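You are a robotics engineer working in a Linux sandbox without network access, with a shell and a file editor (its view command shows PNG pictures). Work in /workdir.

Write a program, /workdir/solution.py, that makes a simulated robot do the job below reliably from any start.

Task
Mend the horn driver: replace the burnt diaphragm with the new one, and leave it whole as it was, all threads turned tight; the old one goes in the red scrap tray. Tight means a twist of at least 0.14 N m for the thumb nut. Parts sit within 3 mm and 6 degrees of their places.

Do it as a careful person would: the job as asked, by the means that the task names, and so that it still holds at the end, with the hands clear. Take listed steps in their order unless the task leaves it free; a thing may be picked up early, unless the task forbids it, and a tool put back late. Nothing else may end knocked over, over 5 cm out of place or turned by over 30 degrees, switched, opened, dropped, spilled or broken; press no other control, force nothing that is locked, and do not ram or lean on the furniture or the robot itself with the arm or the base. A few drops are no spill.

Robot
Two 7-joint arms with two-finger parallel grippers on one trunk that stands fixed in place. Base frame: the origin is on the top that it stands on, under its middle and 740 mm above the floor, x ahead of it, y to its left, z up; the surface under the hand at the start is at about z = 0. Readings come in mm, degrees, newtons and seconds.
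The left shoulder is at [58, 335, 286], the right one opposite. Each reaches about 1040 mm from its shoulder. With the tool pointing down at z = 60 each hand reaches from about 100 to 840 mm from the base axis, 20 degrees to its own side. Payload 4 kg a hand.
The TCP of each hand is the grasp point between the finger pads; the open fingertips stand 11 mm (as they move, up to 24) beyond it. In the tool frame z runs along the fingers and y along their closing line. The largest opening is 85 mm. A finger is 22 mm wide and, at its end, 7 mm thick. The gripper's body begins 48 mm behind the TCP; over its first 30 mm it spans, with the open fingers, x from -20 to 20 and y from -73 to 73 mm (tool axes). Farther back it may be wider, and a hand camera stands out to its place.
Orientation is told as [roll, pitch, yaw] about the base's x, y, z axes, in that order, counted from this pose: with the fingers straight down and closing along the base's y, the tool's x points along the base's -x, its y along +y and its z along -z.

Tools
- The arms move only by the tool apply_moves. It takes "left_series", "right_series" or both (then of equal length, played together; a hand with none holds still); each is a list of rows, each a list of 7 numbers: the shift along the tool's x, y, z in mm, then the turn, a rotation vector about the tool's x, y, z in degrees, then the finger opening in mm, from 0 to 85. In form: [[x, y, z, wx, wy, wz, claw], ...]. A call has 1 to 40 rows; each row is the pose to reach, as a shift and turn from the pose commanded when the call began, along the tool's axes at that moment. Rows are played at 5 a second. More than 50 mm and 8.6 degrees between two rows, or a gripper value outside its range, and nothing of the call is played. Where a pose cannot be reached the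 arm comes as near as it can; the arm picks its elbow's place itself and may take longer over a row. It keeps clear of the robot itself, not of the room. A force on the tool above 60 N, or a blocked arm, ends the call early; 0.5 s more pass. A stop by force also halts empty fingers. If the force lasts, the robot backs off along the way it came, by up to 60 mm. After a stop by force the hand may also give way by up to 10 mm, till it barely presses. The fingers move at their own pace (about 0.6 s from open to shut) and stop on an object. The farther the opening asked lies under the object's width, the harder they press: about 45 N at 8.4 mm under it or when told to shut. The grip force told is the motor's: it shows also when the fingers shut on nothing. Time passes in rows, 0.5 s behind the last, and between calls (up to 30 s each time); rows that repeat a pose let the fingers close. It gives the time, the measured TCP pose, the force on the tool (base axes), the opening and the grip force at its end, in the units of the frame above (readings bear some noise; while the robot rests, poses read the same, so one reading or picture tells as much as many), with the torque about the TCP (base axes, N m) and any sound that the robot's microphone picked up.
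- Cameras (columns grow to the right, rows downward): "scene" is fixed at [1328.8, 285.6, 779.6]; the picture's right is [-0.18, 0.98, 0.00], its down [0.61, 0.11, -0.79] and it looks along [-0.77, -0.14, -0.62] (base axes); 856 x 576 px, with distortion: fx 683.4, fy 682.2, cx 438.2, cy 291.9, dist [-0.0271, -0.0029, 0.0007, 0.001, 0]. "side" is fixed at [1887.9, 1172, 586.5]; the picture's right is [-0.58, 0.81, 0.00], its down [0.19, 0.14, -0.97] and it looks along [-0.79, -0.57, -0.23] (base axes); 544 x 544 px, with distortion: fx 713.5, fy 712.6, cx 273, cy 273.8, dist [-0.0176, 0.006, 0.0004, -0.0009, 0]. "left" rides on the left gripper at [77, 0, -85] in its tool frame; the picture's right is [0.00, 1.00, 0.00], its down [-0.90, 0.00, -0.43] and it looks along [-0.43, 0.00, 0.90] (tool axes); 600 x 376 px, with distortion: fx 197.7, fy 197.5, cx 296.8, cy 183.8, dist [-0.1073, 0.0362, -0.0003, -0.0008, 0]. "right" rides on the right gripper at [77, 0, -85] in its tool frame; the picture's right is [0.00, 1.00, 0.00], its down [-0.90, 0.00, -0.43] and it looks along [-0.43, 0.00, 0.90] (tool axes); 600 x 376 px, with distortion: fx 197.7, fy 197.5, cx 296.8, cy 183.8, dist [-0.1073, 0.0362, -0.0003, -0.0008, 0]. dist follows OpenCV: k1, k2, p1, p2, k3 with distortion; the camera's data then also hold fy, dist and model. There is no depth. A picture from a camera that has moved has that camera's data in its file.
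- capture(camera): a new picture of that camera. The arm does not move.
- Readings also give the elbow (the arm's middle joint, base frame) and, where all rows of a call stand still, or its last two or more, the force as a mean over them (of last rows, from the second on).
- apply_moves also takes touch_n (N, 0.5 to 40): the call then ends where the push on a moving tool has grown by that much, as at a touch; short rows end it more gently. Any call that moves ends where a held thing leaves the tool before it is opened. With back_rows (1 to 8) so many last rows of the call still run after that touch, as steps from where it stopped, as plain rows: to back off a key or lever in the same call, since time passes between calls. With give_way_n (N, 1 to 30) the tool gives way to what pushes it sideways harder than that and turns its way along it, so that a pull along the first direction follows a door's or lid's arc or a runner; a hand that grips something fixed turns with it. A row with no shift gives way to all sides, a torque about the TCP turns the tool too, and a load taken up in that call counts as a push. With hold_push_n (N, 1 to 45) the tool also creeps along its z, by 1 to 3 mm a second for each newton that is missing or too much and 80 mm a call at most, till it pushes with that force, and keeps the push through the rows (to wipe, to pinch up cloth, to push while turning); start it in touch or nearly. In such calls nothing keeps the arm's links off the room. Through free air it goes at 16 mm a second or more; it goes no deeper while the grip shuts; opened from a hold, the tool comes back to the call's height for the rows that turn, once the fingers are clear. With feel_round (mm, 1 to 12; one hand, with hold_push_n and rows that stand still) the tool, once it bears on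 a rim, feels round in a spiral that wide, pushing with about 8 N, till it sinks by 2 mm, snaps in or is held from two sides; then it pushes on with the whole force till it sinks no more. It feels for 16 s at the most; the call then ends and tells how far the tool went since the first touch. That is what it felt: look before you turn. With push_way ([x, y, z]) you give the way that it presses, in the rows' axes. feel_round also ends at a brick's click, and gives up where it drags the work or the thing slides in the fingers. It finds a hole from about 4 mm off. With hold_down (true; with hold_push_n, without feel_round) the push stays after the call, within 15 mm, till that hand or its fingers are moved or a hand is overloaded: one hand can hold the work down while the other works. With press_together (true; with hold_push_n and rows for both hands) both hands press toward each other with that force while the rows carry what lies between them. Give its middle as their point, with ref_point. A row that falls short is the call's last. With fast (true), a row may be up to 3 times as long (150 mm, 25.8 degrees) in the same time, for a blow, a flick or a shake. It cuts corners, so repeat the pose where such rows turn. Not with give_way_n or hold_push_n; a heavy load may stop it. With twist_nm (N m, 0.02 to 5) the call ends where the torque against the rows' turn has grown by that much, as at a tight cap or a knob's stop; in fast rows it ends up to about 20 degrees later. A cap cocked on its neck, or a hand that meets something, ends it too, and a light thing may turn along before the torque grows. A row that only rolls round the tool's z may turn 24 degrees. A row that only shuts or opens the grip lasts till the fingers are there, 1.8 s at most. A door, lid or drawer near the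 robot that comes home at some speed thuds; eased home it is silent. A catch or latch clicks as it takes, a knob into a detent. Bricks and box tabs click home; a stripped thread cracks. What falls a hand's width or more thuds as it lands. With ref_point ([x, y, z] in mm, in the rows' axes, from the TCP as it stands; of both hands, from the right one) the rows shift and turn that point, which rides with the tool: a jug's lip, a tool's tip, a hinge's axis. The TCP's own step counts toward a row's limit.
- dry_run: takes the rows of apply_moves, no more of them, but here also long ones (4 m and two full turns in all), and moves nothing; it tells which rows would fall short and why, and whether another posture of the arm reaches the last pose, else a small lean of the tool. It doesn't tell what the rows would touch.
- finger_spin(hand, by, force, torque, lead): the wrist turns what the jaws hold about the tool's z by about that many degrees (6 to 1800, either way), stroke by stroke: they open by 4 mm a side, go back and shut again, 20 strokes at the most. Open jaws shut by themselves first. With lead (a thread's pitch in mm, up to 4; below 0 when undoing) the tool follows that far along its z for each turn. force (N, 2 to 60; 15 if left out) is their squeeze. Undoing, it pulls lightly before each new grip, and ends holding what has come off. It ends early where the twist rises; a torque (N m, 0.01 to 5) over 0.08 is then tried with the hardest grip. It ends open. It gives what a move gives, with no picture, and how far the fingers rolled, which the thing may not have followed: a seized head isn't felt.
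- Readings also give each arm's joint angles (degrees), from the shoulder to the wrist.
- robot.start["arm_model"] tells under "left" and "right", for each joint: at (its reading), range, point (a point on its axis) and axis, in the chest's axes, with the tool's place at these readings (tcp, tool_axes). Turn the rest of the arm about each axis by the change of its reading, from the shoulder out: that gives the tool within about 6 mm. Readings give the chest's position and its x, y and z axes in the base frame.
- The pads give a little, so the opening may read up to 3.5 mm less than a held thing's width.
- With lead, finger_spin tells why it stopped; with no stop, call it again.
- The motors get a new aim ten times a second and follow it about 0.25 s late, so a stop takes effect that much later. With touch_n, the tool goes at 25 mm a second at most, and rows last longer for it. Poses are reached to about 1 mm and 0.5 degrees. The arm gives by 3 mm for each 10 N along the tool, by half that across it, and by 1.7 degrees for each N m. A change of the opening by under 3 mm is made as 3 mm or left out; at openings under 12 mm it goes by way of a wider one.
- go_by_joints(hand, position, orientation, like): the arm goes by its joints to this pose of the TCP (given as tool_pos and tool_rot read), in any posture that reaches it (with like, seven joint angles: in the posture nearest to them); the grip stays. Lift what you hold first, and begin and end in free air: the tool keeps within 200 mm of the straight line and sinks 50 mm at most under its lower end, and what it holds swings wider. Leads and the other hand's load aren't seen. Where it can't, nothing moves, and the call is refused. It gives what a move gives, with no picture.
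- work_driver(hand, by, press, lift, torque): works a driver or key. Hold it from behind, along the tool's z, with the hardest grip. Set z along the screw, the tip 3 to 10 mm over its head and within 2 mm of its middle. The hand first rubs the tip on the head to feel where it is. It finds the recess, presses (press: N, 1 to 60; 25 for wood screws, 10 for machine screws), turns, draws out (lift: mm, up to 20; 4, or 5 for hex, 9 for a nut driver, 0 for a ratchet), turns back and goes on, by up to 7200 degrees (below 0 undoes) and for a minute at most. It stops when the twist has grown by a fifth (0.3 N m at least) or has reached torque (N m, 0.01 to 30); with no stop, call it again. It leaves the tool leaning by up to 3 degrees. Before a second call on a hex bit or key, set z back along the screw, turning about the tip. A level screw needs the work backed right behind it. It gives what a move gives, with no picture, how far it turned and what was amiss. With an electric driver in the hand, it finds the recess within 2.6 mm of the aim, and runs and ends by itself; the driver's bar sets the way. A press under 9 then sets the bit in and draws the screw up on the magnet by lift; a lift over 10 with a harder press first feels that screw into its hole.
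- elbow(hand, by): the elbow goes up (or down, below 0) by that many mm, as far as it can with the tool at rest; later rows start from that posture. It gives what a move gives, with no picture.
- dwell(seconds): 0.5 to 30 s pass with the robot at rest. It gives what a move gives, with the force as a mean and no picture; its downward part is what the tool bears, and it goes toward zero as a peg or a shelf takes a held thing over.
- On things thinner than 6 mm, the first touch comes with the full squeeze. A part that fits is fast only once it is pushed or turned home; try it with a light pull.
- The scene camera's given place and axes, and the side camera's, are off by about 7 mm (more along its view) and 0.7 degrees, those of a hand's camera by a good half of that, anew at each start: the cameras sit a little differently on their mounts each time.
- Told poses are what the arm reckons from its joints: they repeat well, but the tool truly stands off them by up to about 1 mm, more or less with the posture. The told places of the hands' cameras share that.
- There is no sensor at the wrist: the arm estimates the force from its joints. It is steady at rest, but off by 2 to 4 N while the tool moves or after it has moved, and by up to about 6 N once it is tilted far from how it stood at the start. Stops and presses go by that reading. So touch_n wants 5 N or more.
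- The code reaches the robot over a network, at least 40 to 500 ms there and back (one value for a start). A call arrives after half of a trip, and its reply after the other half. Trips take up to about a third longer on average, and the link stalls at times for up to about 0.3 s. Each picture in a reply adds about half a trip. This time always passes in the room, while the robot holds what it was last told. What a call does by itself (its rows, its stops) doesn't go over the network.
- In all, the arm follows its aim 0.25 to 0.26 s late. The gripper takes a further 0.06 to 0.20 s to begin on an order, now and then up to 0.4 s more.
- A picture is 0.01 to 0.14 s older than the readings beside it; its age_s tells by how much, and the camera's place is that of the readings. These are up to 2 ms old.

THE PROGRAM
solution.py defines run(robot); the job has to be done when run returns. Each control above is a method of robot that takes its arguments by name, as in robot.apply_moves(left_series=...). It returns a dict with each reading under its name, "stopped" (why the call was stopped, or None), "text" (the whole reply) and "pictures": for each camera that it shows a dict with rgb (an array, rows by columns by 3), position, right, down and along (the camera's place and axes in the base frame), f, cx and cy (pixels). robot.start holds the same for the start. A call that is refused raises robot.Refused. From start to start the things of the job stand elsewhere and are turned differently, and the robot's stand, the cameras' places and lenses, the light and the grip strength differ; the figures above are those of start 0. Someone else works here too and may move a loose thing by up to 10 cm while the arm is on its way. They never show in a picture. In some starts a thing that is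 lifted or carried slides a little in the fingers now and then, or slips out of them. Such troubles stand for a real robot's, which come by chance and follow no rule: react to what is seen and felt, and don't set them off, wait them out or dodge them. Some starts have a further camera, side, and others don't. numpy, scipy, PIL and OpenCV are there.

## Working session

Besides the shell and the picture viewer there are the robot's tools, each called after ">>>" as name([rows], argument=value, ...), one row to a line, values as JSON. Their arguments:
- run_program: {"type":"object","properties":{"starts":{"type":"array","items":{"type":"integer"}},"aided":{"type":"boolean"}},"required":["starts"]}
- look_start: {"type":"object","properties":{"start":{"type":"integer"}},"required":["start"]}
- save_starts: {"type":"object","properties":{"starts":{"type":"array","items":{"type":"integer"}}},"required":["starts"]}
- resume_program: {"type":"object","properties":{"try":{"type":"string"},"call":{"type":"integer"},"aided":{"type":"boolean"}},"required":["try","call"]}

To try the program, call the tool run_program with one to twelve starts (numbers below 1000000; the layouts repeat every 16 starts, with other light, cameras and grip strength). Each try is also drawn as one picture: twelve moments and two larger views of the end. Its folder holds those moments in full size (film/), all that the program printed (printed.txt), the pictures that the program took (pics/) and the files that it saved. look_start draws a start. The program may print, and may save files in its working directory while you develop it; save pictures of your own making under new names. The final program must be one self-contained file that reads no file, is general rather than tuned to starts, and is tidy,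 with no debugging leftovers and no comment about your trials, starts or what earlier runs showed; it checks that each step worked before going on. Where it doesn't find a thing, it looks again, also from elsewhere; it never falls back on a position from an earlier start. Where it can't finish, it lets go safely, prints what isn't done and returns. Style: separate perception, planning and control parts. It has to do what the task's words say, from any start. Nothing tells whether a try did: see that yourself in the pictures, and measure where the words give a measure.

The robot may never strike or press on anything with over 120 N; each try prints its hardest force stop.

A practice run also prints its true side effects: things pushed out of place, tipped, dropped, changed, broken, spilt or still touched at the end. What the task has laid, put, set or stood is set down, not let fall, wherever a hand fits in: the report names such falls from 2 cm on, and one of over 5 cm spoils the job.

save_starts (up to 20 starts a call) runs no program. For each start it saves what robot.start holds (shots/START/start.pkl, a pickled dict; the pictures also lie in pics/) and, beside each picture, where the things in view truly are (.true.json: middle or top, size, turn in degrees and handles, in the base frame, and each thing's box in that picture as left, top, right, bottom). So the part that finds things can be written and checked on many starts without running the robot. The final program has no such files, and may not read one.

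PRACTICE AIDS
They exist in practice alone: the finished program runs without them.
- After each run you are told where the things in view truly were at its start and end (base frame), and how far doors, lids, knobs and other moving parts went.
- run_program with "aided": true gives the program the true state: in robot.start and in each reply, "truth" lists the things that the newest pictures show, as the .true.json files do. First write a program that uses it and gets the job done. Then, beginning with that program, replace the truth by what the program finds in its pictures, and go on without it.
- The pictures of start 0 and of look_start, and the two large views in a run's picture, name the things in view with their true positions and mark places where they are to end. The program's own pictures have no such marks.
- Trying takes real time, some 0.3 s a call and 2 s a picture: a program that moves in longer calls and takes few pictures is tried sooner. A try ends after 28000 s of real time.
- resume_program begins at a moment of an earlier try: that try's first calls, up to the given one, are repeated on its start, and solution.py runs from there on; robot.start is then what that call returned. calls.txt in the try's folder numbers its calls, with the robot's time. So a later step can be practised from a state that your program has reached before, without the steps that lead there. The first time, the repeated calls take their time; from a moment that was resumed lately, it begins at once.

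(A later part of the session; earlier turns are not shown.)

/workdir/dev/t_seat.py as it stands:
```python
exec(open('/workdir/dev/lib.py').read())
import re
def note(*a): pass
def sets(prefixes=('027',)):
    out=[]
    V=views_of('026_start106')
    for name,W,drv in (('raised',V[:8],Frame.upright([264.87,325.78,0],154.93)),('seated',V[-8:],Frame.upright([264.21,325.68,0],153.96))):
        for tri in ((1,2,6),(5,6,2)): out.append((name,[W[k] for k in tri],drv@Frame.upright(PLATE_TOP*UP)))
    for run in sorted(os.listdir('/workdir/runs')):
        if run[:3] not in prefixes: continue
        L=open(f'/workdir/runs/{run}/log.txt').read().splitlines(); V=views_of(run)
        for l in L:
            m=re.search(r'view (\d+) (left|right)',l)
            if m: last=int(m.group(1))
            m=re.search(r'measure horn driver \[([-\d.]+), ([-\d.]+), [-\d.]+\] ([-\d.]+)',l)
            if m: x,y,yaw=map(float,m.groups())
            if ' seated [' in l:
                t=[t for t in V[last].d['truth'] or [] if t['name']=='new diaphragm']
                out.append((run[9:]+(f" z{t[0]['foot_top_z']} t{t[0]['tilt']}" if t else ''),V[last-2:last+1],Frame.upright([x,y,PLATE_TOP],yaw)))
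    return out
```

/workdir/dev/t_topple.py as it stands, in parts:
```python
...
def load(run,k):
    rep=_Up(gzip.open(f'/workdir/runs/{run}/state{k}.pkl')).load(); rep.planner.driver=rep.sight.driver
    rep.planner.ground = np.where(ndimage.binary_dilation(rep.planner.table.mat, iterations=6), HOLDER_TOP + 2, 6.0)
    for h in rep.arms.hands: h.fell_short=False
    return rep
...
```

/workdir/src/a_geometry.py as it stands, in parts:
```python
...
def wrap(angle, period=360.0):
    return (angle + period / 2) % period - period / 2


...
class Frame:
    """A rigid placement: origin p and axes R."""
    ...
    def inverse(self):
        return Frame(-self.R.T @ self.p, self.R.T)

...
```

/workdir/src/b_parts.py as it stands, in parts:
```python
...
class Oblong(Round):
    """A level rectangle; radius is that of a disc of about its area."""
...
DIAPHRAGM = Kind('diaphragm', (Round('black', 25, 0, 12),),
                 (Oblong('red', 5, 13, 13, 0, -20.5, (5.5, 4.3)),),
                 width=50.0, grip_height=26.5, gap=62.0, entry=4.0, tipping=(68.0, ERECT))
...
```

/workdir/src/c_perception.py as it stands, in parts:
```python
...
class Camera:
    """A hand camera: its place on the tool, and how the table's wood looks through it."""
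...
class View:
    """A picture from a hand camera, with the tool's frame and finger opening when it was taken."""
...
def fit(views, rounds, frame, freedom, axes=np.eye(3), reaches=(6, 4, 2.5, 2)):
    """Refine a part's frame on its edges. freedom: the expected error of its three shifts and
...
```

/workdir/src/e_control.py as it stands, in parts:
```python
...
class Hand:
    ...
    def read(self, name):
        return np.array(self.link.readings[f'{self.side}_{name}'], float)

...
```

View /tmp/a.png

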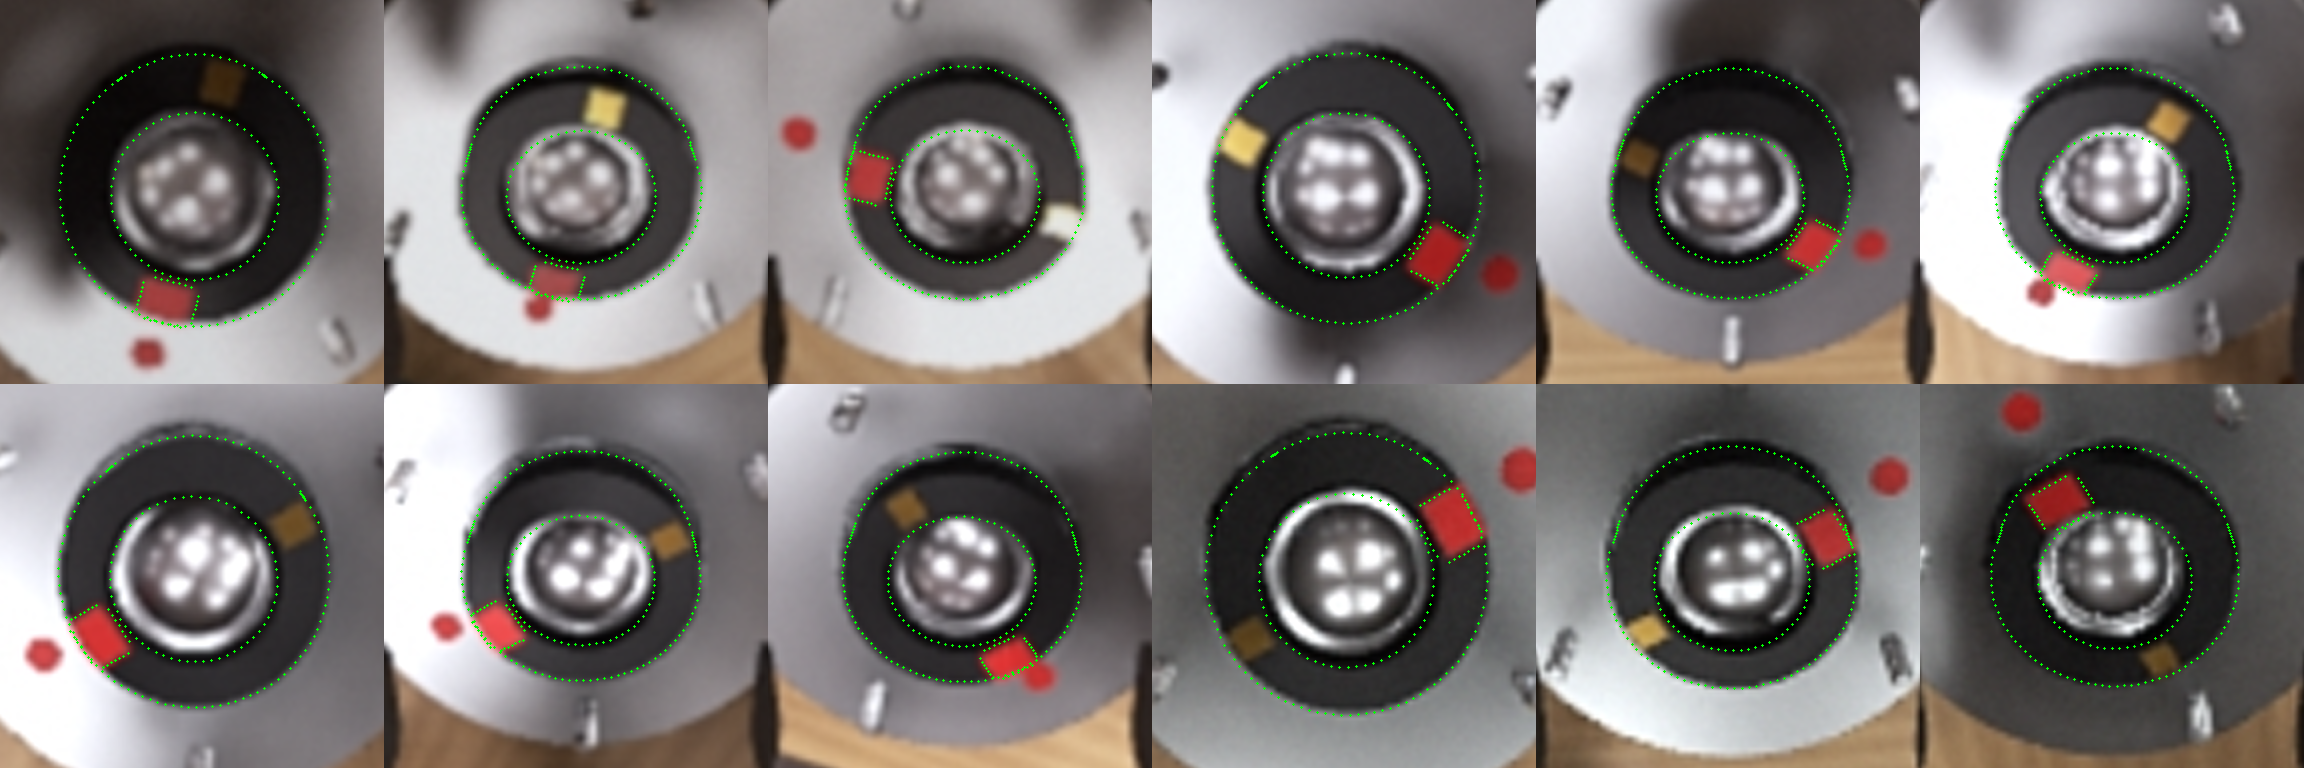

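```bash
cd /workdir && cat > /tmp/t.py <<'E'
exec(open('/workdir/dev/t_seat.py').read())
def mk(d):
    pic=dict(d['pic']); pic['rgb']=cv2.imdecode(pic['rgb'],1); tool=Frame(d['p'],d['R'])
    cam=Camera(pic,tool); cam.mount=Frame(*d['mount']); cam.wood=d['wood']; cam.calibrated=d['calibrated']
    return View(pic,cam,tool,d['opening'])
S=[(n,[mk(d) for d in ds],Frame(*f)) for n,ds,f in pickle.load(open('/tmp/seat.pkl','rb'))]
for BR in (Oblong('stud',5,13,13,0,20.5,(3.5,3.5)),Oblong('stud',7,13,13,0,20.8,(3.2,3.6))):
  for n,vs,seat in S:
    f,s=fit(vs,DIAPHRAGM.marks+(BR,),seat,(3,3,3,5,0,3),seat.R)
    b,s2=fit(vs,(BR,),seat,(3,3,3,0,0,0),seat.R)
    r,s3=fit(vs,DIAPHRAGM.marks,seat,(3,3,3,0,0,0),seat.R)
    print(n[:6],seat.inverse()(f.p).round(1),round(f.tilt,1),round(wrap(f.yaw-seat.yaw),1),round(s,2),'brass',seat.inverse()(b.p).round(1),round(s2,2),'red',seat.inverse()(r.p).round(1),round(s3,2))
  print()
E
python3 /tmp/t.py| sed -E 's/ +/ /g; s/\[ /[/g'
```

```text
raised [1. 1.1 3.6] 3.0 0.2 1.0 brass [0.9 0.5 4.5] 1.0 red [1. 0.2 2.2] 1.0
raised [1.1 1. 3.6] 2.7 0.5 0.96 brass [0.9 0.5 4.3] 1.0 red [1.2 0.3 2.4] 1.0
seated [-0.1 -0.6 0.1] 0.1 -0.3 0.99 brass [-0. -0.5 -0.1] 1.0 red [-0.3 -1. -0.2] 1.0
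seated [-0.1 -0.6 0.1] 0.2 -0.4 0.96 brass [-0. -0.5 -0.1] 0.99 red [-0.2 -0.9 -0. ] 1.0
103 z[[0.8 0.1 0.8] 0.3 -0.5 0.95 brass [1. 0.3 0.8] 1.0 red [0.6 -0.5 0.5] 0.96
106 z[[0.8 0.1 0.2] 0.5 -3.8 0.99 brass [2.2 0.1 0.3] 1.0 red [-0.6 -0.3 -0.1] 1.0
108 z[[0.2 -0. 0.8] 0.1 -0.3 0.98 brass [0.3 0. 0.8] 0.98 red [0.1 -0.6 0.9] 0.89
109 z[[-0.6 -0. -0.4] 1.7 0.4 0.83 brass [-0.9 0.6 -0.1] 0.69 red [-0.6 0. 0.6] 0.87
110 z[[-0.1 0.6 0.7] 0.7 0.2 0.99 brass [-0.2 0.9 0.5] 1.0 red [-0.1 0.3 0.5] 0.98
110 z[[-0.1 0.3 0.6] 0.4 0.3 0.99 brass [-0.3 0.4 0.4] 1.0 red [-0. -0.1 0.7] 0.98
111 z[[0.8 1.1 1.3] 0.5 -0.5 0.93 brass [1. 1. 1.4] 0.86 red [0.6 0.6 1. ] 1.0
112 z[[0.1 -0.2 1.4] 0.1 -1.2 0.87 brass [0.6 0.3 0.5] 0.94 red [0.2 -0.5 0.5] 0.88
113 z[[0.2 -0.7 0.6] 0.4 0.3 0.95 brass [0.1 -0.6 0.5] 1.0 red [0.3 -0.8 0.4] 0.96

raised [0.9 1. 3.5] 3.3 0.2 1.0 brass [0.8 0.2 4.6] 1.0 red [1. 0.2 2.2] 1.0
raised [1.1 0.9 3.6] 3.1 0.2 1.0 brass [1. 0.1 4.8] 1.0 red [1.2 0.3 2.4] 1.0
seated [-0.1 -0.8 -0. ] 0.0 -0.4 1.0 brass [0.1 -0.8 -0. ] 1.0 red [-0.3 -1. -0.2] 1.0
seated [-0.1 -0.8 0. ] 0.1 -0.4 0.97 brass [0.1 -0.8 -0. ] 1.0 red [-0.2 -0.9 -0. ] 1.0
103 z[[0.9 0.2 0.9] 0.6 -0.7 0.97 brass [1.1 0. 1.1] 1.0 red [0.6 -0.5 0.5] 0.96
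106 z[[0.8 -0.1 0.2] 0.5 -3.8 1.0 brass [2.2 -0.2 0.4] 1.0 red [-0.6 -0.3 -0.1] 1.0
108 z[[0.1 -0.3 0.9] 0.1 -0.1 1.0 brass [0.2 -0.3 1. ] 1.0 red [0.1 -0.6 0.9] 0.89
109 z[[-0.8 -0. 0.6] 1.3 -0.1 0.75 brass [-0.8 0.4 0.7] 0.74 red [-0.6 0. 0.6] 0.87
110 z[[-0.1 0.5 0.7] 0.2 -0.0 0.99 brass [-0.1 0.6 0.6] 1.0 red [-0.1 0.3 0.5] 0.98
110 z[[-0.2 0.1 0.7] 0.0 0.6 0.99 brass [-0.4 0.1 0.6] 1.0 red [-0. -0.1 0.7] 0.98
111 z[[0.7 0.9 1.1] 0.6 -0.1 0.92 brass [0.7 0.7 1.2] 0.84 red [0.6 0.6 1. ] 1.0
112 z[[0.1 -0.4 0.9] 1.2 -1.0 0.94 brass [0.5 0.1 0.2] 0.95 red [0.2 -0.5 0.5] 0.88
113 z[[0.3 -0.9 0.6] 0.0 0.1 0.99 brass [0.2 -1. 0.7] 1.0 red [0.3 -0.8 0.4] 0.96
```

```bash
cd /workdir && ls && wc -l src/*.py && grep -n "shows_seated" -r src && cat dev/t_seat.py
```

```text
__pycache__
dev
log.txt
pics
runs
shots
solution.py
src
start0
   139 src/a_geometry.py
   137 src/b_parts.py
   578 src/c_perception.py
   482 src/d_planning.py
   260 src/e_control.py
   615 src/f_job.py
    13 src/z_dev.py
    74 src/z_hooks.py
  2298 total
src/c_perception.py:471:def shows_seated(views, frame):
src/f_job.py:157:        return shows_seated(views, diaphragm.frame)
exec(open('/workdir/dev/lib.py').read())
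import re
def note(*a): pass
def sets(prefixes=('027',)):
    out=[]
    V=views_of('026_start106')
    for name,W,drv in (('raised',V[:8],Frame.upright([264.87,325.78,0],154.93)),('seated',V[-8:],Frame.upright([264.21,325.68,0],153.96))):
        for tri in ((1,2,6),(5,6,2)): out.append((name,[W[k] for k in tri],drv@Frame.upright(PLATE_TOP*UP)))
    for run in sorted(os.listdir('/workdir/runs')):
        if run[:3] not in prefixes: continue
        L=open(f'/workdir/runs/{run}/log.txt').read().splitlines(); V=views_of(run)
        for l in L:
            m=re.search(r'view (\d+) (left|right)',l)
            if m: last=int(m.group(1))
            m=re.search(r'measure horn driver \[([-\d.]+), ([-\d.]+), [-\d.]+\] ([-\d.]+)',l)
            if m: x,y,yaw=map(float,m.groups())
            if ' seated [' in l:
                t=[t for t in V[last].d['truth'] or [] if t['name']=='new diaphragm']
                out.append((run[9:]+(f" z{t[0]['foot_top_z']} t{t[0]['tilt']}" if t else ''),V[last-2:last+1],Frame.upright([x,y,PLATE_TOP],yaw)))
    return out
```

```bash
cd /workdir && cat src/a_geometry.py src/b_parts.py
```

```text
"""Mend the horn driver: swap its burnt diaphragm for the new one and close it up tight.

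Parts: geometry, perception, planning, control and the job. Units are mm, degrees and newtons.
"""
from contextlib import suppress
from copy import copy
from dataclasses import dataclass, replace
from itertools import product

import cv2
import numpy as np
from scipy import ndimage
from scipy.optimize import least_squares
from scipy.spatial import KDTree
from scipy.spatial.transform import Rotation


class Trouble(Exception):
    """A step did not work; the message says which and how."""


class Hindered(Trouble):
    """A hand did not get to where it was to go."""


# ======================================================================================
# Geometry
# ======================================================================================

UP = np.array([0.0, 0.0, 1.0])
TOOL_DOWN = np.diag([-1.0, 1.0, -1.0])


def turn(rotvec):
    return Rotation.from_rotvec(rotvec, degrees=True).as_matrix()


def rotvec(matrix):
    return Rotation.from_matrix(matrix).as_rotvec(degrees=True)


def wrap(angle, period=360.0):
    return (angle + period / 2) % period - period / 2


def polar(radius, angle, z=0.0):
    a = np.radians(angle)
    return np.stack(np.broadcast_arrays(radius * np.cos(a), radius * np.sin(a), z), -1)


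def bearing(vector):
    vector = np.asarray(vector)
    return np.degrees(np.arctan2(vector[..., 1], vector[..., 0]))


def length(vector):
    return np.linalg.norm(vector, axis=-1)


def span(a, b):
    """Distance on the table between two points."""
    return length(np.asarray(a)[..., :2] - np.asarray(b)[..., :2])


def tipping(axis):
    """Rotation vector of the shortest turn that takes the vertical to this unit axis."""
    normal = np.cross(UP, axis)
    return normal / max(length(normal), 1e-9) * np.degrees(np.arccos(np.clip(axis[2], -1, 1)))


@dataclass
class Frame:
    """A rigid placement: origin p and axes R."""
    p: np.ndarray
    R: np.ndarray

    @staticmethod
    def upright(p, yaw=0.0):
        return Frame(np.array(p, float), turn(UP * yaw))

    def __call__(self, points):
        return np.asarray(points) @ self.R.T + self.p

    def __matmul__(self, other):
        return Frame(self(other.p), self.R @ other.R)

    def inverse(self):
        return Frame(-self.R.T @ self.p, self.R.T)

    def shifted(self, change):
        """Moved by change[:3] and turned about its origin by change[3:], in the outer axes."""
        return Frame(self.p + change[:3], turn(change[3:]) @ self.R)

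    @property
    def yaw(self):
        return bearing((turn(-tipping(self.R[:, 2])) @ self.R)[:, 0])

    @property
    def tilt(self):
        return np.degrees(np.arccos(np.clip(self.R[2, 2], -1, 1)))


# A tool pose is [x, y, z, yaw, lean_x, lean_y]: fingers down and turned by yaw, which counts
# whole turns of the wrist, then tipped by the lean, a level rotation vector.

def tool_pose(p, yaw, lean=(0.0, 0.0)):
    return np.array([*p, yaw, *lean[:2]], float)


def tool_axes(pose):
    pose = np.asarray(pose)
    lean = np.concatenate([pose[..., 4:], np.zeros_like(pose[..., :1])], -1)
    return turn(lean) @ turn(pose[..., 3:4] * UP) @ TOOL_DOWN


def tool_frame(pose):
    return Frame(pose[:3], tool_axes(pose))


def pose_of(frame, near_yaw):
    """The tool pose of a frame, with the yaw that lies nearest to near_yaw."""
    upright = Frame(frame.p, frame.R @ TOOL_DOWN)
    return tool_pose(frame.p, near_yaw + wrap(upright.yaw - near_yaw), tipping(upright.R[:, 2]))


def raised(pose, by):
    return pose + np.array([0, 0, by, 0, 0, 0])


def between(waypoints, step, turn_step):
    """Poses along straight legs through the waypoints, without the first."""
    poses = []
    for a, b in zip(waypoints, waypoints[1:]):
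        change = b - a
        count = np.ceil(max(length(change[:3]) / step, (abs(change[3]) + length(change[4:])) / turn_step, 1e-6))
        poses += [a + change * k / count for k in range(1, int(count) + 1)]
    return np.array(poses)


@dataclass(frozen=True)
class Round:
    """An upright cylinder of a part, in the part's own frame, and the cue that shows its edge."""
    cue: str
    radius: float
    foot: float
    top: float
    x: float = 0.0
    y: float = 0.0

    def at(self, point):
        return replace(self, foot=self.foot + point[2], top=self.top + point[2],
                       x=self.x + point[0], y=self.y + point[1])

    def rim(self, angles, z):
        return polar(self.radius, angles, z) + [self.x, self.y, 0]

    def holds(self, points, margin):
        return ((span(points, (self.x, self.y)) < self.radius + margin)
                & (points[..., 2] > self.foot - margin) & (points[..., 2] < self.top + margin))

    def edges(self, eye):
        """Samples of the edges that show from eye: points, tangents and outward directions."""
        angles = np.linspace(0, 360, int(np.clip(4 * self.radius, 20, 120)), endpoint=False)
        radial, along = polar(1, angles), polar(1, angles + 90)
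        if self.foot == self.top or self.cue == 'steel':
            return self.rim(angles, self.top), along, radial
        centre = np.array([self.x, self.y, (self.foot + self.top) / 2])
        flank_seen = ((eye - self.rim(angles, 0)) * radial).sum(1) > 0
        pieces = []
        for z, end_seen in ((self.top, eye[2] > self.top), (self.foot, eye[2] < self.foot)):
            keep = flank_seen != end_seen
            pieces.append((self.rim(angles[keep], z), along[keep], self.rim(angles[keep], z) - centre))
        if span(eye, centre) > self.radius:
            heights = np.arange(self.foot + 1.5, self.top - 1, 1.5)
            ones = np.ones((len(heights), 1))
            spread = np.degrees(np.arccos(self.radius / span(eye, centre)))
            for angle in bearing(eye - centre) + np.array([-spread, spread]):
                pieces.append((self.rim(angle, heights), ones * UP, ones * polar(1, angle)))
        return tuple(np.concatenate(column) for column in zip(*pieces))


@dataclass(frozen=True)
class Oblong(Round):
    """A level rectangle; radius is that of a disc of about its area."""
    half_sides: tuple = (0.0, 0.0)

    def edges(self, eye):
        pieces = []
        for k in range(4):
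            outward, along = polar(1, 90.0 * k), polar(1, 90.0 * k + 90)
            steps = np.linspace(-0.65, 0.65, 6 + int(self.radius / 3))[:, None] * self.half_sides[1 - k % 2]
            points = outward * self.half_sides[k % 2] + steps * along + [self.x, self.y, self.top]
            pieces.append((points, 0 * points + along, 0 * points + outward))
        return tuple(np.concatenate(column) for column in zip(*pieces))


@dataclass(frozen=True)
class Kind:
    """Shape of a part (origin: the middle of its foot) and how the fingers take it."""
    name: str
    rounds: tuple          # the first is the one to look for
    marks: tuple = ()      # rounds off the axis, which tell the yaw
    period: float = 360.0  # yaw after which it looks the same
    width: float = 0.0     # between the pads
    grip_height: float = 0.0
    gap: float = 0.0       # finger opening to come and go with
    entry: float = 0.0     # how far it sinks onto the driver from the first contact
    ledge: float = 0.0     # height of what lies under the fingertips
    tipping: tuple = ()    # overturned, it is let go at the first tilt and settles at the second

    @property
    def radius(self):
        return max(r.radius for r in self.rounds)

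    @property
    def height(self):
        return max(r.top for r in self.rounds + self.marks)

    @property
    def middle(self):
        return (self.rounds[0].foot + self.rounds[0].top) / 2 * UP

    @property
    def corners(self):
        return np.concatenate([one.rim(np.arange(0, 360, 45), z) for one in self.rounds for z in (one.foot, one.top)])

    @property
    def shape(self):
        """The rounds whose edges can be seen."""
        return self.rounds + self.marks

    def width_in(self, hold):
        """Its width between the pads, when held at this frame in the tool."""
        return self.height if abs(hold.R[1, 2]) > 0.7 else self.width

    def resting(self, tilt):
        """Its frame when it rests on z = 0 at this tilt, with its middle over the origin."""
        tilted = Frame(np.zeros(3), turn([0, tilt, 0]))
        return Frame(-np.array([tilted(self.middle)[0], 0, tilted(self.corners)[:, 2].min()]), tilted.R)


PLATE_TOP, FLANGE_TOP, STUD_TOP = 52.0, 57.0, 67.0
THREAD_START = 61.85
PITCH = 0.8
THREAD_TURN = 360 * (THREAD_START - FLANGE_TOP) / PITCH
STUDS = polar(42.0, np.array([90.0, 210.0, 330.0]))
MAT_TOP, TRAY_FLOOR, HOLDER_TOP = 12.0, 15.0, 20.0
ERECT, DROOPING, LEVEL, INVERTED = 0.0, 75.0, 90.0, 180.0  # tilts at which a nut can rest

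NUT = Kind('thumb nut', (Round('brass', 10.8, 17, 28), Round('brass', 6, 0, 17)),
           width=21.2, grip_height=41.0, gap=33.0, entry=STUD_TOP - THREAD_START, tipping=(112.0, LEVEL))
COVER = Kind('cover', (Round('blue', 52, 0, 5), Round(None, 30.5, 5, 19)),
             tuple(Round('hole', 3, 5, 5).at(stud) for stud in STUDS), 120.0,
             width=60.8, grip_height=28.0, gap=74.0, entry=STUD_TOP - PLATE_TOP, ledge=5.0)
DIAPHRAGM = Kind('diaphragm', (Round('black', 25, 0, 12),),
                 (Oblong('red', 5, 13, 13, 0, -20.5, (5.5, 4.3)),),
                 width=50.0, grip_height=26.5, gap=62.0, entry=4.0, tipping=(68.0, ERECT))
TRAY = Kind('scrap tray', (Oblong('red', 58, 21, 21, 0, 0, (57.5, 50)),))
OPEN_DRIVER = Kind('horn driver', (Round('steel', 54.5, 46, PLATE_TOP), Round('black', 57.5, 0, 46)),
                   (Round('red', 3.8, PLATE_TOP, PLATE_TOP, 0, -37),))


def closed_driver(nuts_on):
    """The driver with its cover on, and a nut on each stud whose flag is set."""
    marks = []
    for stud, on in zip(STUDS, nuts_on):
        marks.append(NUT.rounds[0].at(stud + UP * FLANGE_TOP) if on
                     else Round('stud', 2.4, FLANGE_TOP, STUD_TOP - 0.5).at(stud))
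    return Kind('horn driver', tuple(r.at(UP * PLATE_TOP) for r in COVER.rounds), tuple(marks), 120.0)


def fingertip(opening):
    """How far the fingertips stand beyond the TCP: the fingers swing on 57 mm links."""
    return np.sqrt(57.0 ** 2 - (opening / 2 - 5.5) ** 2) - 32.4
```

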